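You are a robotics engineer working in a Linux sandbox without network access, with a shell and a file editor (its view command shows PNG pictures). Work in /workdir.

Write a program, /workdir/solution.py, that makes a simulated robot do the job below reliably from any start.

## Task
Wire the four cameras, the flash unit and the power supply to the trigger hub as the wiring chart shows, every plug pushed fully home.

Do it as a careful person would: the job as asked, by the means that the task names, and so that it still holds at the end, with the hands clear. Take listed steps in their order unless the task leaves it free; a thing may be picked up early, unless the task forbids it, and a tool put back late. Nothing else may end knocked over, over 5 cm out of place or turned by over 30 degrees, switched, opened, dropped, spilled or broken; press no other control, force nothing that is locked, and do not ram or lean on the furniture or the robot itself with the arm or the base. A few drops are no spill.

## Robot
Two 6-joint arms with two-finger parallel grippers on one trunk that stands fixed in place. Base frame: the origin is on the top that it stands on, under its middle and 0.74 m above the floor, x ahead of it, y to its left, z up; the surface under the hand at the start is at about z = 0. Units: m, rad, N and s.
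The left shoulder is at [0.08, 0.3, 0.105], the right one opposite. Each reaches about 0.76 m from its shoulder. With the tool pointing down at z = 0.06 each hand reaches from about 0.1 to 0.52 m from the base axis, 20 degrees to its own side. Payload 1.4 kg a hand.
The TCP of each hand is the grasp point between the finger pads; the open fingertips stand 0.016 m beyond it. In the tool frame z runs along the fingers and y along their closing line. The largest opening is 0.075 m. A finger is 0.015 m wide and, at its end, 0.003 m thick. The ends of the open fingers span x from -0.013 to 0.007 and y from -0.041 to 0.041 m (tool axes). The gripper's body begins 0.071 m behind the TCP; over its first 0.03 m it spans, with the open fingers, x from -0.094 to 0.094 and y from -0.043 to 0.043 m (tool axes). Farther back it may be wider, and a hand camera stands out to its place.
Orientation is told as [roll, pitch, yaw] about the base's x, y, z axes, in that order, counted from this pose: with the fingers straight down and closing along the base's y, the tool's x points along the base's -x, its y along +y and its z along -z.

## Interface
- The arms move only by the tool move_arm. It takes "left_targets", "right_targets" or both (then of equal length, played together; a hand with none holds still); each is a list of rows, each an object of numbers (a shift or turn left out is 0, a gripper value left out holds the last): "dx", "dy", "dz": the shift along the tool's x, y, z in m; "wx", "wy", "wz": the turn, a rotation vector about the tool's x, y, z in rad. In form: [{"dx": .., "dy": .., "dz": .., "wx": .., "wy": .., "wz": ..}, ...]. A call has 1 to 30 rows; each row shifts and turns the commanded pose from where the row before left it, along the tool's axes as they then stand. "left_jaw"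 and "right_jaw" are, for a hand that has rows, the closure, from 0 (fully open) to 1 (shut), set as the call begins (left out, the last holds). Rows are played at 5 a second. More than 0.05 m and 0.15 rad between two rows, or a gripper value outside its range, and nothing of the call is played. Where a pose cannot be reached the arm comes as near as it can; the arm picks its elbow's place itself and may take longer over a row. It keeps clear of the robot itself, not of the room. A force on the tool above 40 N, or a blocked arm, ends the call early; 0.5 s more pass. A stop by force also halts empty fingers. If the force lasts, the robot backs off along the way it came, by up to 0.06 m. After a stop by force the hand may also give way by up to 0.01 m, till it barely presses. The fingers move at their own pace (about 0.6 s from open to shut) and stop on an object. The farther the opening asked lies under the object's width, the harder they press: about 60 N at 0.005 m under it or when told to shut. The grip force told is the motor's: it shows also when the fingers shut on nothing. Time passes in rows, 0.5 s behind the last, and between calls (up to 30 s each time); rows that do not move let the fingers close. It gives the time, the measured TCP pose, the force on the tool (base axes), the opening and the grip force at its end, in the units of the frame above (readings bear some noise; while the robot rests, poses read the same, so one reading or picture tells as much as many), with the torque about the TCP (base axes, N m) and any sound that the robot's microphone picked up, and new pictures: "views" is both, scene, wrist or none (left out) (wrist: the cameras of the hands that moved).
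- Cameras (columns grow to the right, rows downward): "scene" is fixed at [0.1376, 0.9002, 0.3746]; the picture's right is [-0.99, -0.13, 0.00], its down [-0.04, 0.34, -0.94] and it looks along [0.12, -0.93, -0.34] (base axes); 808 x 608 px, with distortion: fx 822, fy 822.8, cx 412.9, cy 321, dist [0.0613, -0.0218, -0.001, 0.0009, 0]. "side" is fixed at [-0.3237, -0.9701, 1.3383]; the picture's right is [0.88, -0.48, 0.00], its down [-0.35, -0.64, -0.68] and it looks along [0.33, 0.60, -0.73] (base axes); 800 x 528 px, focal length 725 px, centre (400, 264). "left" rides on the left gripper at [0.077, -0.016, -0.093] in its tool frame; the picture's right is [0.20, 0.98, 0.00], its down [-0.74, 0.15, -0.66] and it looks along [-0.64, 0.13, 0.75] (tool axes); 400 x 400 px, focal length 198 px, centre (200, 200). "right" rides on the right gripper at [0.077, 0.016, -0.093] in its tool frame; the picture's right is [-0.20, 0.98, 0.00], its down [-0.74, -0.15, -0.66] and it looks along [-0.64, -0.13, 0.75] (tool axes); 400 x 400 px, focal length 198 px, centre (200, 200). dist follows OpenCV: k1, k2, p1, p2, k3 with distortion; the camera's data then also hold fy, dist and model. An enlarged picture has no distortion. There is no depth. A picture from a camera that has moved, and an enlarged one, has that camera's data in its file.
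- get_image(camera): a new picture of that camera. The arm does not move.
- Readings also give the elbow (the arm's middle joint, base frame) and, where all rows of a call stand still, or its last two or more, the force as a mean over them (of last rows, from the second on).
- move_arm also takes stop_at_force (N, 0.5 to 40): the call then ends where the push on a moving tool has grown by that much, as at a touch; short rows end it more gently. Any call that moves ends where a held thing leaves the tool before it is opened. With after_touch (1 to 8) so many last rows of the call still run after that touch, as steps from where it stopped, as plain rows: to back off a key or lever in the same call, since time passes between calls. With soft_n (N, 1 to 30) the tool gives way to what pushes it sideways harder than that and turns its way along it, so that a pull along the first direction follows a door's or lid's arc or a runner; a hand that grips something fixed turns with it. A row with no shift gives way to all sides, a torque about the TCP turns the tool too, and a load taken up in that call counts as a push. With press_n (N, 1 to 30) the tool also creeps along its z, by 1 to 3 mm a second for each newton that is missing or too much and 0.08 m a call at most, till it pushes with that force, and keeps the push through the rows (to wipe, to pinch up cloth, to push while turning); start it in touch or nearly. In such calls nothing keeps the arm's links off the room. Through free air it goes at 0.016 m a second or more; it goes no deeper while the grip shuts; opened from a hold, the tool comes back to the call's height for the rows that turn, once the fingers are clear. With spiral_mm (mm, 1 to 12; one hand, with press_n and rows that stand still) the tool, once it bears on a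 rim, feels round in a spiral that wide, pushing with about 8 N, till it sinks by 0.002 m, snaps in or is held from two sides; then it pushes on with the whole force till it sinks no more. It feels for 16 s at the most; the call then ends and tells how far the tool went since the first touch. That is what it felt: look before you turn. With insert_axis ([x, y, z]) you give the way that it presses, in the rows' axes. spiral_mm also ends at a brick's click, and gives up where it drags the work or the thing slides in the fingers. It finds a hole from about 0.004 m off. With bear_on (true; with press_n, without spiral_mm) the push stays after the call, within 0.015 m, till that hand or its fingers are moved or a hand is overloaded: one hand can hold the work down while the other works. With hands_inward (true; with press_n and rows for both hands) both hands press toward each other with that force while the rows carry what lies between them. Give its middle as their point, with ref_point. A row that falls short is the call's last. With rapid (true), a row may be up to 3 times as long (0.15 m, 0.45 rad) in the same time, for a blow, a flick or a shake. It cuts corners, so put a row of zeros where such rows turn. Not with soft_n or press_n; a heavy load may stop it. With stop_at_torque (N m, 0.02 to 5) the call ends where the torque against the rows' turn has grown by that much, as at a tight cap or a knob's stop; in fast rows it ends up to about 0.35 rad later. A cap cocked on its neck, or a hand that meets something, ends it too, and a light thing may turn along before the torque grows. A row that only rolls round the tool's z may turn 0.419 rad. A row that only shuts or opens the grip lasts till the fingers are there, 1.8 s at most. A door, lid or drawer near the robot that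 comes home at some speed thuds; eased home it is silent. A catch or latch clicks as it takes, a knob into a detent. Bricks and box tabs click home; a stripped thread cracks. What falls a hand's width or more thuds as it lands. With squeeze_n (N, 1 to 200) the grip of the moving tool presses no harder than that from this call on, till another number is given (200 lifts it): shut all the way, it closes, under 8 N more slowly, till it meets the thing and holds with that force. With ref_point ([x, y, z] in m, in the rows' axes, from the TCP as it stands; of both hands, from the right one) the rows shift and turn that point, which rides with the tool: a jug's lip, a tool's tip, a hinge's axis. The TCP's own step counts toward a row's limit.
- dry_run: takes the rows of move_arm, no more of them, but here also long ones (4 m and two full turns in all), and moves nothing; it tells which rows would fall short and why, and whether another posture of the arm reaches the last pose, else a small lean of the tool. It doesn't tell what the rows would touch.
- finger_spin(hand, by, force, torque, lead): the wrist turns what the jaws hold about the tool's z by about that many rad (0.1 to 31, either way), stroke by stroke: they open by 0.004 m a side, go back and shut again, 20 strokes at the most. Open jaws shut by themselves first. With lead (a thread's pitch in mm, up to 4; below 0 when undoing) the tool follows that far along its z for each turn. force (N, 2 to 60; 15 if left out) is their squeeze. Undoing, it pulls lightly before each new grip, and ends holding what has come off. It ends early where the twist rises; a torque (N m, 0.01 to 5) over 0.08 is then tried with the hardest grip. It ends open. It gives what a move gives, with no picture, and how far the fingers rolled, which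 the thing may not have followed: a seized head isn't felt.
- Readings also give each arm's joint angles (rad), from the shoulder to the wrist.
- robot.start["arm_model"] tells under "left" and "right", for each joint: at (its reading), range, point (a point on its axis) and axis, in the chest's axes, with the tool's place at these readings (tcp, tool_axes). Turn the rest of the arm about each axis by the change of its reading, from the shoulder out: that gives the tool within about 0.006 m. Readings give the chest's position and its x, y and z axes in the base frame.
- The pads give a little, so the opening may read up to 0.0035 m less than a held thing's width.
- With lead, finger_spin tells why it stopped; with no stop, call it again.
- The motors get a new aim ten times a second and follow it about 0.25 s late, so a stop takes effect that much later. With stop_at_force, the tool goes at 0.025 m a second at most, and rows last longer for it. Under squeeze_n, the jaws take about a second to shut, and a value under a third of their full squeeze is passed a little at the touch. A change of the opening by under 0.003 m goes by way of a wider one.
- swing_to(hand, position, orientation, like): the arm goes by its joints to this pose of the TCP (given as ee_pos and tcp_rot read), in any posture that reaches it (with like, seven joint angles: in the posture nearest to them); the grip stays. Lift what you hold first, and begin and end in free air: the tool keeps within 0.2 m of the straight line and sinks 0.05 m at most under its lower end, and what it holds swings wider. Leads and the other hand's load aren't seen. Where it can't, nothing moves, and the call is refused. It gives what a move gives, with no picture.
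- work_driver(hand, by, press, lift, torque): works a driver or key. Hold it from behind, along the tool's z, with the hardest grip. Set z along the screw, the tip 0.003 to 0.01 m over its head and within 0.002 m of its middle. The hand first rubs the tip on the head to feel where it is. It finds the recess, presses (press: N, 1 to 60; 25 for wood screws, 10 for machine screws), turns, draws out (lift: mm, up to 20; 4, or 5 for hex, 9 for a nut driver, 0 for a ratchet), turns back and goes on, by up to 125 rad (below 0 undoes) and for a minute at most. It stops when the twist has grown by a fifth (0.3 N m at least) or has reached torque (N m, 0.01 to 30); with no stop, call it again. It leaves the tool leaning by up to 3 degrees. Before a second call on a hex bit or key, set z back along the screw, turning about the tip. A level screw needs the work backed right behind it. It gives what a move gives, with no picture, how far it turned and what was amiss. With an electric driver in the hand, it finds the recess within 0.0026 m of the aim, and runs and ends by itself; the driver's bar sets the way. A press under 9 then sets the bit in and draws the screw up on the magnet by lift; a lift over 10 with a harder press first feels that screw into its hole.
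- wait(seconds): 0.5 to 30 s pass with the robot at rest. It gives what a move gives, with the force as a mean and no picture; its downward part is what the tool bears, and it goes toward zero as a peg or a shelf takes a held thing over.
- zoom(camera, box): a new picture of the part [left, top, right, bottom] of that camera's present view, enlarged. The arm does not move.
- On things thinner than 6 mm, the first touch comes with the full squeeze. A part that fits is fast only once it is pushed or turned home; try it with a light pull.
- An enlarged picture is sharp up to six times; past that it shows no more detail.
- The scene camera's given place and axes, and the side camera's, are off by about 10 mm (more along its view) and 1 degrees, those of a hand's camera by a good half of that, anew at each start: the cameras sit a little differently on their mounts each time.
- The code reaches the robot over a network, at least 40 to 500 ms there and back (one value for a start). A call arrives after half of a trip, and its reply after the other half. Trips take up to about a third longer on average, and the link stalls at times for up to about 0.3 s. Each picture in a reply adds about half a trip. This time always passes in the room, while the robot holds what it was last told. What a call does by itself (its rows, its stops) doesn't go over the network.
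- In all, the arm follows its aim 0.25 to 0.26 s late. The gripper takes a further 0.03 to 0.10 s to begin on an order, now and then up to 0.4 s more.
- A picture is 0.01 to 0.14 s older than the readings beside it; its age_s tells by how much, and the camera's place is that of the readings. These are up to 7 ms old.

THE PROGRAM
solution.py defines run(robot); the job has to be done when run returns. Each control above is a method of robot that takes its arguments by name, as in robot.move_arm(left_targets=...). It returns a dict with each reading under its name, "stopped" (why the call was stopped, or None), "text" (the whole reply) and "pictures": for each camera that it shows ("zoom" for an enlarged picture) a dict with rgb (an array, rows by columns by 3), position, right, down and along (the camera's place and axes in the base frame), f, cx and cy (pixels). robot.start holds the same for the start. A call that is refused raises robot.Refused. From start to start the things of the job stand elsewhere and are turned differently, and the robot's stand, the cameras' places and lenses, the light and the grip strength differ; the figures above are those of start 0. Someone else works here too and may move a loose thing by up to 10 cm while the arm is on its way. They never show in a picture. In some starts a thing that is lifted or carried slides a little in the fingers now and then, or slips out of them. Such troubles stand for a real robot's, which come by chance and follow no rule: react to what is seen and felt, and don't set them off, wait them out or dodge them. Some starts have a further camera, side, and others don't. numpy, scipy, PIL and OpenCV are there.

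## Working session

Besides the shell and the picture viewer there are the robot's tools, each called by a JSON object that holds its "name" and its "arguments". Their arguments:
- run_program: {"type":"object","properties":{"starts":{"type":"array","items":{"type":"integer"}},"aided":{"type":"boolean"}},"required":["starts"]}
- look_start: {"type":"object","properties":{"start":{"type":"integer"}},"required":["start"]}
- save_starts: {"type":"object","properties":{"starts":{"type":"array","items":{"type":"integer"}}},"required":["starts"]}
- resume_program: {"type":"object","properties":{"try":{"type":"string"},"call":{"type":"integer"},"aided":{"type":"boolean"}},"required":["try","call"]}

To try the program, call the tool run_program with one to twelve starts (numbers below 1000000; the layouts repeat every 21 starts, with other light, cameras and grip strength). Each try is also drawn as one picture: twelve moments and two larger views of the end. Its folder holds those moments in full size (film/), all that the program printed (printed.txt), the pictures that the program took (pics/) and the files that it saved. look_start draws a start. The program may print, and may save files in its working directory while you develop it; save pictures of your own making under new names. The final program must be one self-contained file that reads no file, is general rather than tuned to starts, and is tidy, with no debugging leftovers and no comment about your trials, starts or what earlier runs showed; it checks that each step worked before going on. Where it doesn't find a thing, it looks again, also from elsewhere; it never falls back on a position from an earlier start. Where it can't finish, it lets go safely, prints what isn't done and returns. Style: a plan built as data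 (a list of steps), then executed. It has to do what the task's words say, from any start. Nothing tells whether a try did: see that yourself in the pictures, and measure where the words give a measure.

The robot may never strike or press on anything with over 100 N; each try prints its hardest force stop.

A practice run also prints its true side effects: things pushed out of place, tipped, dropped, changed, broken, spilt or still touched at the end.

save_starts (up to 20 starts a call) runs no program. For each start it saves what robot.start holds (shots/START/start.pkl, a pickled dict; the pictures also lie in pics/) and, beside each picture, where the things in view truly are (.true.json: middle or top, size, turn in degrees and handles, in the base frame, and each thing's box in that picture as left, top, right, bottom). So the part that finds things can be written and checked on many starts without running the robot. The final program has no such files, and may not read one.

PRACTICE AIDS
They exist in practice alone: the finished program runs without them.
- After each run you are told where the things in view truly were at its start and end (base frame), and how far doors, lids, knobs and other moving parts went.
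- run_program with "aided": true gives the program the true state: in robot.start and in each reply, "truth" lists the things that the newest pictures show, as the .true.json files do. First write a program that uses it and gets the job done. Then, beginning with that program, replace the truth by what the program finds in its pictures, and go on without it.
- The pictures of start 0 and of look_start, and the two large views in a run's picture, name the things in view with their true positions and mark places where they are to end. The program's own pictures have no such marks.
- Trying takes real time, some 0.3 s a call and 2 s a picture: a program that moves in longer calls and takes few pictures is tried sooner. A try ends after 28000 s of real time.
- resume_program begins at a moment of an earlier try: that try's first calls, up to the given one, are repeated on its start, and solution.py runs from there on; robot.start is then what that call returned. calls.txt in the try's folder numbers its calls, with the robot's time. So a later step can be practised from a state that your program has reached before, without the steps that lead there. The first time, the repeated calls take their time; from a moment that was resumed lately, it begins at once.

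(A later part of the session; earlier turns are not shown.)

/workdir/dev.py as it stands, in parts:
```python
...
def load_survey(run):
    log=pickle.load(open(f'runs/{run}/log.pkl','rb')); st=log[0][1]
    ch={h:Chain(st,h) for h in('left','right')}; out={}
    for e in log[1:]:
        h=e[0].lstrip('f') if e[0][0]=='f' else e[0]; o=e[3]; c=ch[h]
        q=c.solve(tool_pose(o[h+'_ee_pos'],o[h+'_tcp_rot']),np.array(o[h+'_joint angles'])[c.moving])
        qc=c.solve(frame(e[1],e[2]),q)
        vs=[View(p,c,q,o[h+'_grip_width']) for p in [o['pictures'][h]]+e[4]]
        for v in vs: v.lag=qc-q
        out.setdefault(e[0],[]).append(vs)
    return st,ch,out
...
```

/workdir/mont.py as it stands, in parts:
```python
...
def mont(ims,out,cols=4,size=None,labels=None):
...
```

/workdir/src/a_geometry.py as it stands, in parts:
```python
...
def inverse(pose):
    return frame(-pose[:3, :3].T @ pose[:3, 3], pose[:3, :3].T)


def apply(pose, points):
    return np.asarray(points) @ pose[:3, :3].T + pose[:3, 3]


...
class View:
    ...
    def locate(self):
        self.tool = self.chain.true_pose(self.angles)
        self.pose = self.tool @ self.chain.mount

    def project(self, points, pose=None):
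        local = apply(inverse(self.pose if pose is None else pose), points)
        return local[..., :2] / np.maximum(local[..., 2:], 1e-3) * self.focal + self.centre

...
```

```bash
cd /workdir && cat t10.py && cat t4.py && cat mont.py && cat shots/0/pics/000_scene.true.json | head -c 3000 && cat x4.py
```

```text
from dev import *
from t8 import LAY
from scipy.sparse import lil_matrix
D=pickle.load(open('v/D.pkl','rb')); L0=np.array([l[0] for l in LAY])*MM
NG=1+2+3+6+6+12; NR=24+12+5
def rv(w): return Rotation.from_rotvec(w).as_matrix()
def one(d,g,u,use,show=False):
    f=g[0]; pp=g[1:3]; F=np.array([2,2.5,16])*MM+g[3:6]; sag=g[6:12]; bl=g[12:18]; lay=L0+g[18:30]
    e=u[:24].reshape(2,12); base=u[24:36].reshape(2,6); a=d['arm']
    dq=(e[:,:6]-d['E'][:,:6])[a]+sag*d['G']-bl*d['lag']; tw=np.einsum('nij,nj->ni',d['J'],dq)
    R=rv(tw[:,3:])@d['T'][:,:3,:3]; p=d['T'][:,:3,3]+tw[:,:3]
    B=rv(base[:,3:])[a]; o=np.array([[0.08,0.3,0],[0.08,-0.3,0]])[a]; R=B@R; p=np.einsum('nij,nj->ni',B,p-o)+o+base[a,:3]
    M=np.array([d['lens'][i]@nudge(e[i,6:]) for i in(0,1)]); C=p+np.einsum('nij,nj->ni',R,M[a,:3,3]); CR=R@M[a,:3,:3]
    def fix(r): n=r[...,:2]/r[...,2:]*(1+f)+pp; return unit(np.concatenate([n,np.ones_like(n[...,:1])],-1))
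    rays=np.einsum('nkij,nkj->nki',CR[d['pairs']],fix(d['rays'])); b=C[d['pairs'][:,1]]-C[d['pairs'][:,0]]
    miss=np.sum(b*np.cross(rays[:,0],rays[:,1]),1)/np.linalg.norm(np.cross(b[:,None],rays),axis=(1,2))
    ends=np.array([F*(1,s,1)+(0,s*0.0375,0) for s in(-1,1)]); tp=np.array([unit(apply(inverse(M[i]),ends)) for i in(0,1)])-fix(d['tips'])
    rig=u[36:]; P=d['c']+rig[:3]+lay[d['on'],None]*(rv([rig[4],0,d['yaw']+rig[3]])[:,1])
    so=np.cross(unit(P-C[d['ov']]),np.einsum('nij,nj->ni',CR[d['ov']],fix(d['od'])))
    if show: return np.median(abs(miss))*1000,np.sqrt((so**2).sum(1).mean())*1000,np.sqrt((tp**2).mean())*1000
    return np.concatenate([np.sign(miss)*np.sqrt(np.log1p((miss/0.002)**2))*0.7,so.ravel()/0.0015,tp.ravel()/0.0007,(e/CALIBRATION_SPREAD).ravel(),(base/use['base']).ravel(),rig/0.05])
def fit(name,f=1e-6,pp=1e-6,sag=1e-6,bl=1e-6,bt=1e-6,br=1e-6,lay=0.0005):
    use={'base':np.array([bt]*3+[br]*3)}; gp=np.r_[f,pp,pp,0.003,0.003,0.0005,[sag]*6,[bl]*6,[lay]*12]
    x=np.concatenate([np.zeros(NG)]+[np.r_[d['E'].ravel(),np.zeros(17)] for d in D])
    for it in range(8):
        H=np.zeros((len(x),)*2); b=np.zeros(len(x)); H[:NG,:NG]=np.diag(1/gp**2); b[:NG]=-x[:NG]/gp**2; cost=np.sum((x[:NG]/gp)**2)
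        for i,d in enumerate(D):
            ix=np.r_[np.arange(NG),NG+i*NR+np.arange(NR)]; y=x[ix]; r=one(d,y[:NG],y[NG:],use); cost+=r@r
            J=np.array([(one(d,*np.split(y+1e-7*np.eye(len(y))[k],[NG]),use)-r)/1e-7 for k in range(len(y))]).T
            n=len(d['pairs']); w=np.ones(len(r)); m=np.sqrt(np.expm1((r[:n]/0.7)**2))+1e-9
            # IRLS form
            dm=0.7*m/(1+m*m)/np.sqrt(np.log1p(m*m)); ww=0.7/np.sqrt(1+m*m); J[:n]*=(ww/dm)[:,None]; r=r.copy(); r[:n]=np.sign(r[:n])*m*ww
            H[np.ix_(ix,ix)]+=J.T@J; b[ix]-=J.T@r
        x+=np.linalg.solve(H,b)
    g=x[:NG]; U=x[NG:].reshape(-1,NR)
    print(name,'cost',round(cost),np.mean([one(d,g,u,use,True) for d,u in zip(D,U)],0),'f%',round(g[0]*100,2),'pp px',g[1:3]*198,'tip',g[3:6]*1000,'sag',g[6:12]*1000,'bl',g[12:18]*1000)
    return g,U
if __name__=='__main__':
    fit('plain'); fit('f',f=0.02); fit('pp',pp=0.01); fit('sag',sag=0.01); fit('bl',bl=0.003); fit('bt',bt=0.01); fit('bt+br',bt=0.01,br=0.02)
    g,U=fit('all',f=0.02,pp=0.01,sag=0.01,bl=0.003,bt=0.01); print('lay',L0*1000+g[18:]*1000)
    for d,u in zip(D,U): print('base',u[24:27]*1000,u[30:33]*1000,'mount',u[6:9]*1000,u[18:21]*1000,'rig z',round((d['c'][2]+u[38])*1000,1),'roll',round(np.degrees(u[40]),2))
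from dev import *
run=sys.argv[1]; s=int(run.split('start')[1])
st,ch,S=load_survey(run); E=pickle.load(open(f'v/{run}_cal.pkl','rb')); ims=[]
for h in ch:
    ch[h].errors=E[h]
    for vs in S[h]:
        for v in vs: v.locate()
for t in truth_plugs(s):
    c=np.array(t['centre']); a=np.radians(t['yaw']+90); d=np.array([np.cos(a),np.sin(a),0]); n=np.cross(UP,d)
    C=[]
    for h in ch:
        for vs in S[h]:
            for v in vs:
                p=v.project(c)
                if p.min()>25 and p.max()<375 and v.rgb[int(p[1]),int(p[0])].max()>0 and apply(inverse(v.tool),c)[0]>-0.2:
                    l=apply(inverse(v.pose),c)
                    if l[1]/l[2]<-0.22: C.append((l[2]/v.focal,v,h))
    C.sort(key=lambda x:x[0])
    for _,v,h in C[:2]:
        U,V=np.meshgrid(np.arange(-35,35,.2),np.arange(-20,20,.2)); P=c+U[...,None]*MM*d-V[...,None]*MM*n
        im=v.sample(v.rgb,P)[...,::-1].copy(); L,W=t['size'][2]*2500,t['size'][0]*2500
        cv2.rectangle(im,(int(175-L),int(100-W)),(int(175+L),int(100+W)),(0,255,0),1); cv2.putText(im,f'{h} {c}',(2,12),0,.4,(255,0,255)); ims.append(im)
mont(ims,'v/a.png',4)
import sys,cv2,numpy as np,os
def mont(ims,out,cols=4,size=None,labels=None):
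    A=[]
    for i,im in enumerate(ims):
        if size: 
            s=size/max(im.shape[:2]); im=cv2.resize(im,None,fx=s,fy=s,interpolation=cv2.INTER_AREA if s<1 else cv2.INTER_CUBIC)
        im=np.ascontiguousarray(im)
        if labels: cv2.putText(im,str(labels[i]),(4,16),0,0.5,(255,0,255),1)
        A.append(im)
    H=max(a.shape[0] for a in A);W=max(a.shape[1] for a in A)
    rows=(len(A)+cols-1)//cols
    M=np.zeros((rows*H,min(cols,len(A))*W,3),np.uint8)
    for i,a in enumerate(A): M[i//cols*H:i//cols*H+a.shape[0],i%cols*W:i%cols*W+a.shape[1]]=a
    cv2.imwrite(out,M)
if __name__=='__main__':
    out,cols,size=sys.argv[1],int(sys.argv[2]),int(sys.argv[3]); fs=sys.argv[4:]
    ims=[cv2.imread(f) for f in fs]
    ims=[im[::-1,::-1] if im.shape[0]==im.shape[1] and os.environ.get('FLIP','1')=='1' else im for im in ims]
    mont(ims,out,cols,size,[os.path.basename(f) for f in fs])
{"time_s": 0.0, "things": [{"name": "power lead", "centre": [0.245, 0.35, 0.003], "corners": [[0.187, 0.364, 0.002], [0.203, 0.301, 0.002], [0.335, 0.35, 0.006], [0.309, 0.413, 0.006]], "top_z": 0.006, "box": [257, 497, 452, 572]}, {"name": "power plug", "centre": [0.329, 0.421, 0.006], "size": [0.012, 0.012, 0.046], "yaw": -68.0, "tilt": 90, "foot_top_z": [0.0, 0.012], "box": [196, 561, 264, 587]}, {"name": "power plug", "centre": [0.355, 0.358, 0.006], "size": [0.012, 0.012, 0.046], "yaw": -68.0, "tilt": 90, "foot_top_z": [0.0, 0.012], "box": [196, 509, 258, 531]}, {"name": "sync lead", "centre": [0.253, -0.32, 0.003], "corners": [[0.198, -0.294, 0.002], [0.199, -0.355, 0.002], [0.339, -0.345, 0.006], [0.332, -0.278, 0.006]], "top_z": 0.006, "box": [394, 272, 491, 294]}, {"name": "sync plug", "centre": [0.356, -0.275, 0.006], "size": [0.012, 0.012, 0.051], "yaw": -84.0, "tilt": 90, "foot_top_z":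 [0.0, 0.012], "box": [360, 282, 394, 291]}, {"name": "sync plug", "centre": [0.362, -0.343, 0.006], "size": [0.012, 0.012, 0.051], "yaw": -84.0, "tilt": 90, "foot_top_z": [0.0, 0.012], "box": [364, 269, 397, 278]}, {"name": "data lead", "centre": [0.176, 0.259, 0.003], "corners": [[0.113, 0.262, 0.002], [0.232, 0.188, 0.006], [0.266, 0.247, 0.006], [0.147, 0.312, 0.002]], "top_z": 0.006, "box": [368, 433, 543, 521]}, {"name": "data plug", "centre": [0.284, 0.237, 0.006], "size": [0.017, 0.011, 0.046], "yaw": -120.0, "tilt": 90, "foot_top_z": [0.0, 0.011], "box": [328, 442, 371, 466]}, {"name": "data plug", "centre": [0.25, 0.178, 0.006], "size": [0.017, 0.011, 0.046], "yaw": -120.0, "tilt": 90, "foot_top_z": [0.0, 0.011], "box": [375, 416, 417, 439]}, {"name": "data lead", "centre": [0.216, 0.138, 0.003], "corners": [[0.15, 0.137, 0.002], [0.273, 0.074, 0.006], [0.309, 0.132, 0.006], [0.184, 0.187, 0.002]], "top_z": 0.006, "box": [348, 382, 505, 443]}, {"name": "data plug", "centre": [0.327, 0.121, 0.006], "size": [0.017, 0.011, 0.046], "yaw": -122.0, "tilt": 90, "foot_top_z": [0.0, 0.011], "box": [314, 387, 351, 407]}, {"name": "data plug", "centre": [0.291, 0.063, 0.006], "size": [0.017, 0.011, 0.046], "yaw": -122.0, "tilt": 90, "foot_top_z": [0.0, 0.011], "box": [359, 369, 395, 387]}, {"name": "data lead", "centre": [0.279, 0.052, 0.003], "corners": [[0.215, 0.05, 0.002], [0.339, -0.015, 0.006], [0.368, 0.046, 0.006], [0.25, 0.104, 0.002]], "top_z": 0.006, "box": [313, 349, 449, 401]}, {"name": "data plug", "centre": [0.387, 0.037, 0.006], "size": [0.017, 0.011, 0.046], "yaw": -116.0, "tilt": 90, "foot_top_z": [0.0, 0.011], "box": [282, 354, 316, 371]}, {"name": "data plug", "centre": [0.358, -0.024, 0.006], "size": [0.017, 0.011, 0.046], "yaw": -116.0, "tilt": 90, "foot_top_z":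 [0.0, 0.011], "box": [319, 338, 353, 354]}, {"name": "data lead", "centre": [0.256, -0.184, 0.003], "corners": [[0.197, -0.168, 0.002], [0.209, -0.227, 0.002], [0.345, -0.195, 0.006], [0.327, -0.13, 0.006]], "top_z": 0.006, "box": [375, 301, 483, 324]}]}def run(robot):
    H=hands0(robot); g=grip_at(0.015,-0.35)
    A=H['left']; pick0(A,(0.355,0.358),-68,0.009,g); insert0(A,sock(0.3296,0.0425),0.009,g,robot,'pw'); scene(robot,'s1',[0.38,0.3,0.03],150)
    A=H['right']; pick0(A,(0.356,-0.275),-84,0.014,g,-0.004); insert0(A,sock(0.4-1678*0.0004,0.0438),0.014,g,robot,'sy')
```

View /workdir/start0/pics/000_side.png

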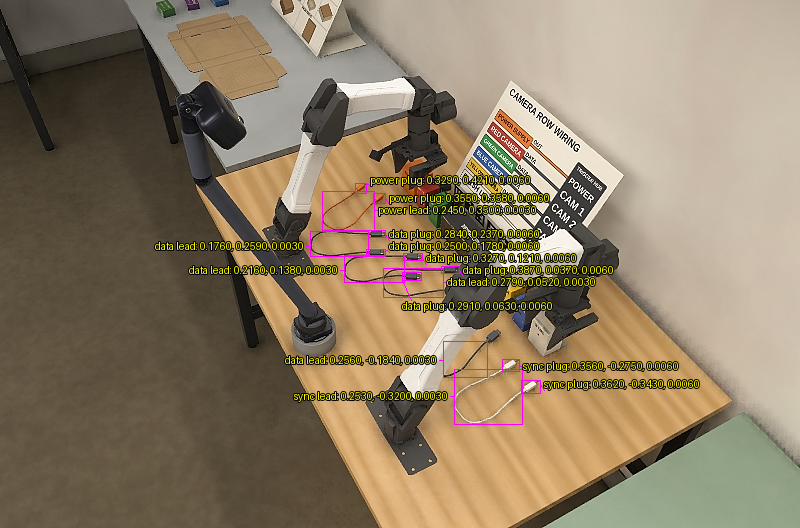

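View /workdir/start0/pics/000_scene.png

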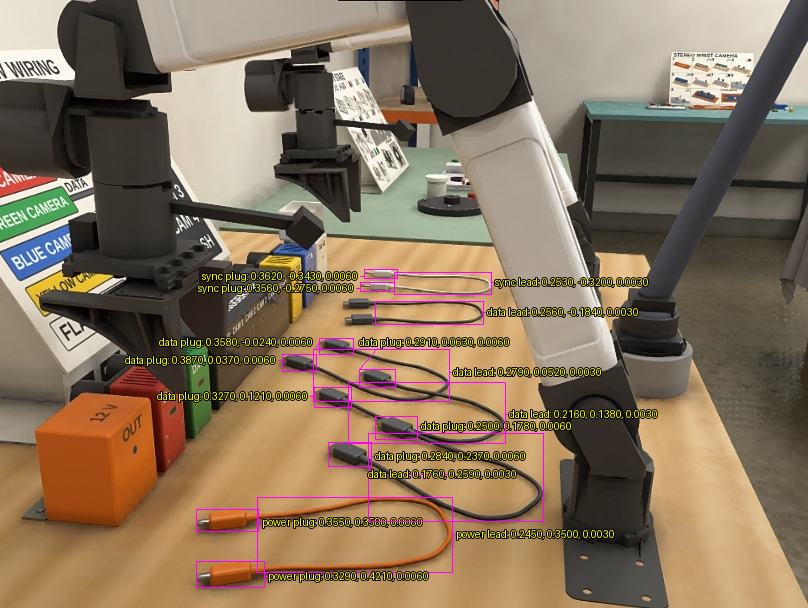

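```bash
cd /workdir && cat > u1.py <<'E'
from dev import *
ims=[]
for s in range(20):
    T={}
    for f in glob.glob(f'shots/{s}/pics/*.true.json'):
        for t in json.load(open(f))['things']: T[(t['name'],tuple(t['centre']))]=t
    im=np.full((200,480,3),255,np.uint8); px=lambda p:(int(240-p[1]*480),int((0.5-p[0])*480))
    for (n,c),t in T.items():
        col={'p':(0,120,255),'d':(60,60,60),'s':(255,100,100)}.get(n[0],(0,160,0))
        if 'plug' in n:
            a=np.radians(t['yaw']+90); d=np.array([np.cos(a),np.sin(a),0]); cv2.arrowedLine(im,px(c-d*.023),px(c+d*.023),col,2,tipLength=.3)
        elif 'lead' in n:
            cv2.polylines(im,[np.array([px(p) for p in t['corners']])],True,col,1)
        else: cv2.circle(im,px(c),3,(0,160,0),-1)
    cv2.line(im,px((0.435,.35)),px((0.435,-.35)),(0,200,0),1); cv2.rectangle(im,(0,0),(479,199),(0,0,0),1)
    sp=pickle.load(open(f'shots/{s}/start.pkl','rb'))['pictures']
    cv2.putText(im,f"{s} {np.round(sp['scene']['position'],2)}",(4,14),0,.45,(255,0,255)); ims.append(im)
mont(ims,'v/a.png',3)
print({n for n,c in T})
E
rm -f v/a.png; python u1.py; ls runs/020_start0 runs/021_start0 runs/013_start0; FLIP=0 python mont.py v/b.png 4 400 runs/020_start0/pw_front.png runs/020_start0/pw_home.png runs/020_start0/pw_open.png runs/020_start0/sy_front.png
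```

```text
{'data lead', 'power lead', 'sync plug', 'sync lead', 'data plug', 'power plug'}
runs/013_start0:
V.pkl
beside.png
calls.txt
closed.png
dbg.txt
down.png
film
film.png
front.png
full.png
hover.png
lifted.png
pics
printed.txt
s_closed.png
s_down.png
s_front.png
s_lifted.png
solution.py

runs/020_start0:
calls.txt
dbg.txt
film
film.png
pics
printed.txt
pw_away.png
pw_front.png
pw_home.png
pw_open.png
s1.png
solution.py
sy_front.png

runs/021_start0:
away.png
calls.txt
dbg.txt
film
film.png
pics
printed.txt
solution.py
```

View /workdir/v/a.png

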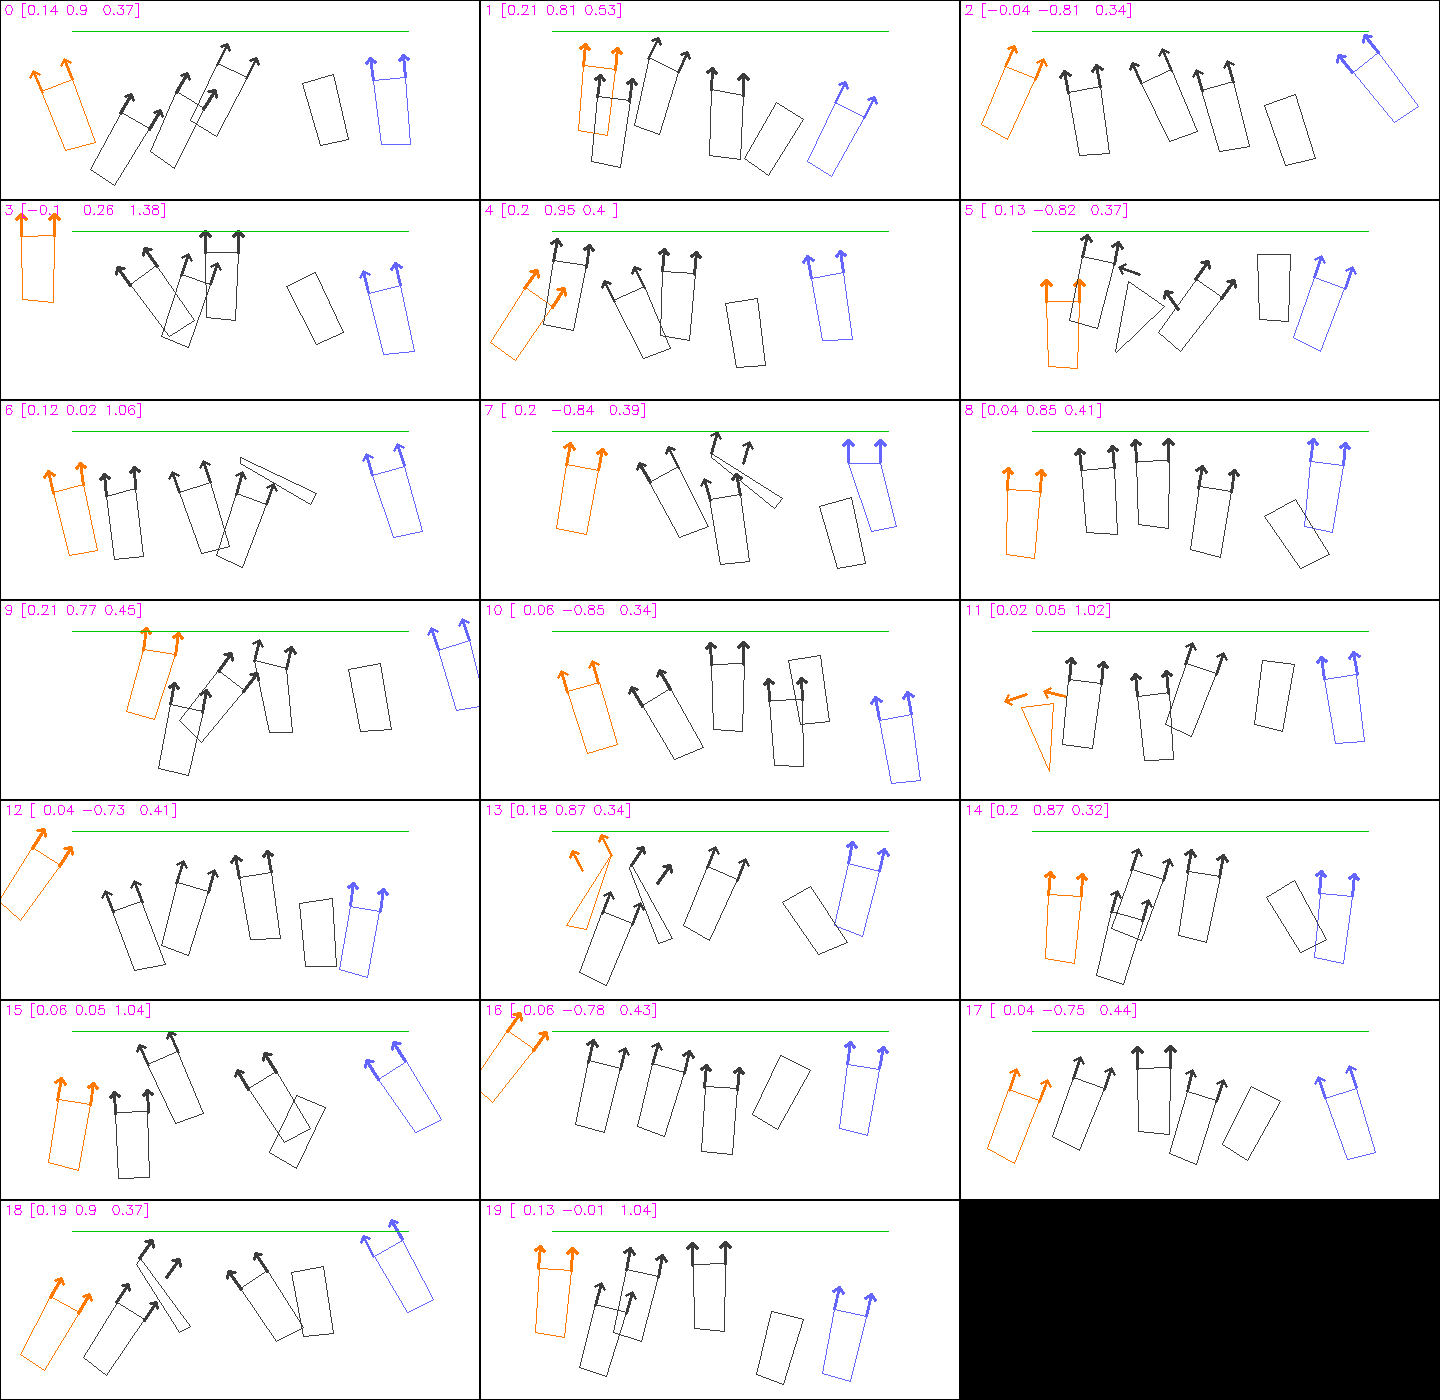

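View /workdir/v/b.png

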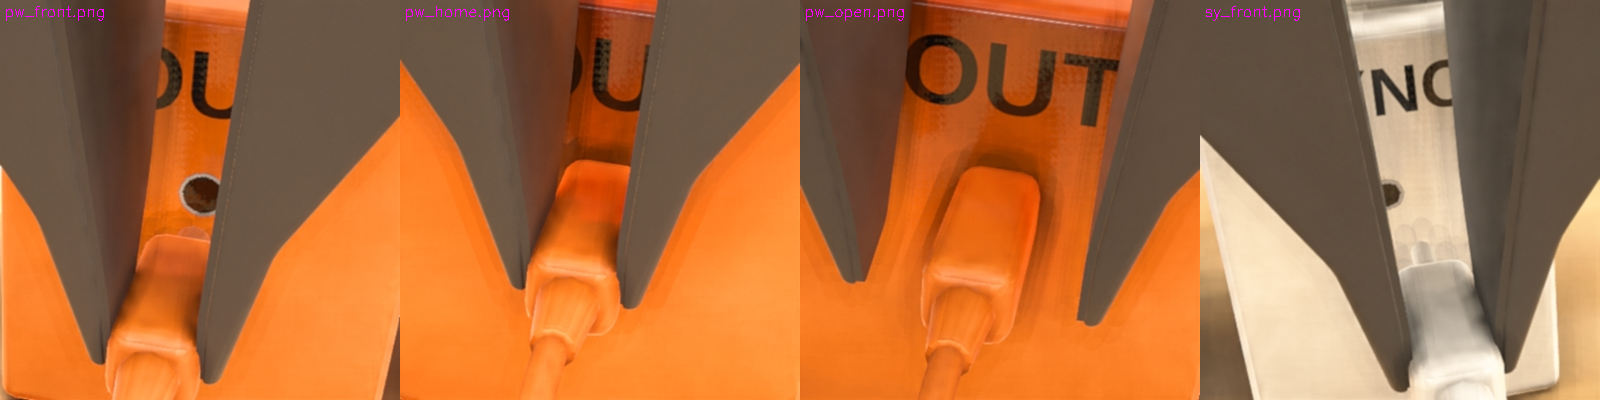

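```bash
cd /workdir && cat > u2.py <<'E'
from dev import *
for s in (5,6,7,11,13,18):
    T={}
    for f in glob.glob(f'shots/{s}/pics/*.true.json'):
        for t in json.load(open(f))['things']: T[(t['name'],tuple(t['centre']))]=t
    for (n,c),t in T.items():
        if 'lead' in n and t['top_z']>0.012: print(s,n,t['top_z'],t['corners'])
        if 'plug' in n and (t['foot_top_z'][1]>0.013 or abs(t['tilt']-90)>2): print(s,'   ',n,c,t['yaw'],t['tilt'],t['foot_top_z'])
ims=[]
for run,c in(('010_start5',(0.33,0.11)),('011_start6',(0.35,-0.06)),('011_start11',(0.33,0.33))):
    st,ch,S=load_survey(run); E=pickle.load(open(f'v/{run}_cal.pkl','rb')); C=[]
    for h in ch:
        ch[h].errors=E[h]
        for vs in S[h]:
            for v in vs:
                v.locate(); p=v.project(np.array([*c,0.01])); l=apply(inverse(v.pose),[*c,0.01])
                if p.min()>60 and p.max()<340 and l[1]/l[2]<-0.15: C.append((l[2]/v.focal,v))
    C.sort(key=lambda x:x[0]); C=C+C+C
    ims+=[v.rgb[::-1,::-1,::-1] for _,v in C[:3]]
mont(ims,'v/a.png',3,400)
E
rm -f v/a.png; python u2.py
```

```text
5 data lead 0.072 [[0.183, 0.174, 0.05], [0.279, 0.074, 0.019], [0.331, 0.148, 0.009], [0.185, 0.177, 0.028]]
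5     data plug (0.352, 0.147, 0.009) -20.0 90 [0.0, 0.017]
5     data plug (0.291, 0.058, 0.012) -52.0 72 [-0.003, 0.027]
11 power lead 0.073 [[0.143, 0.314, 0.032], [0.143, 0.314, 0.036], [0.285, 0.306, 0.015], [0.277, 0.372, 0.006]]
11     power plug (0.305, 0.302, 0.01) -13.0 74 [-0.003, 0.022]
```

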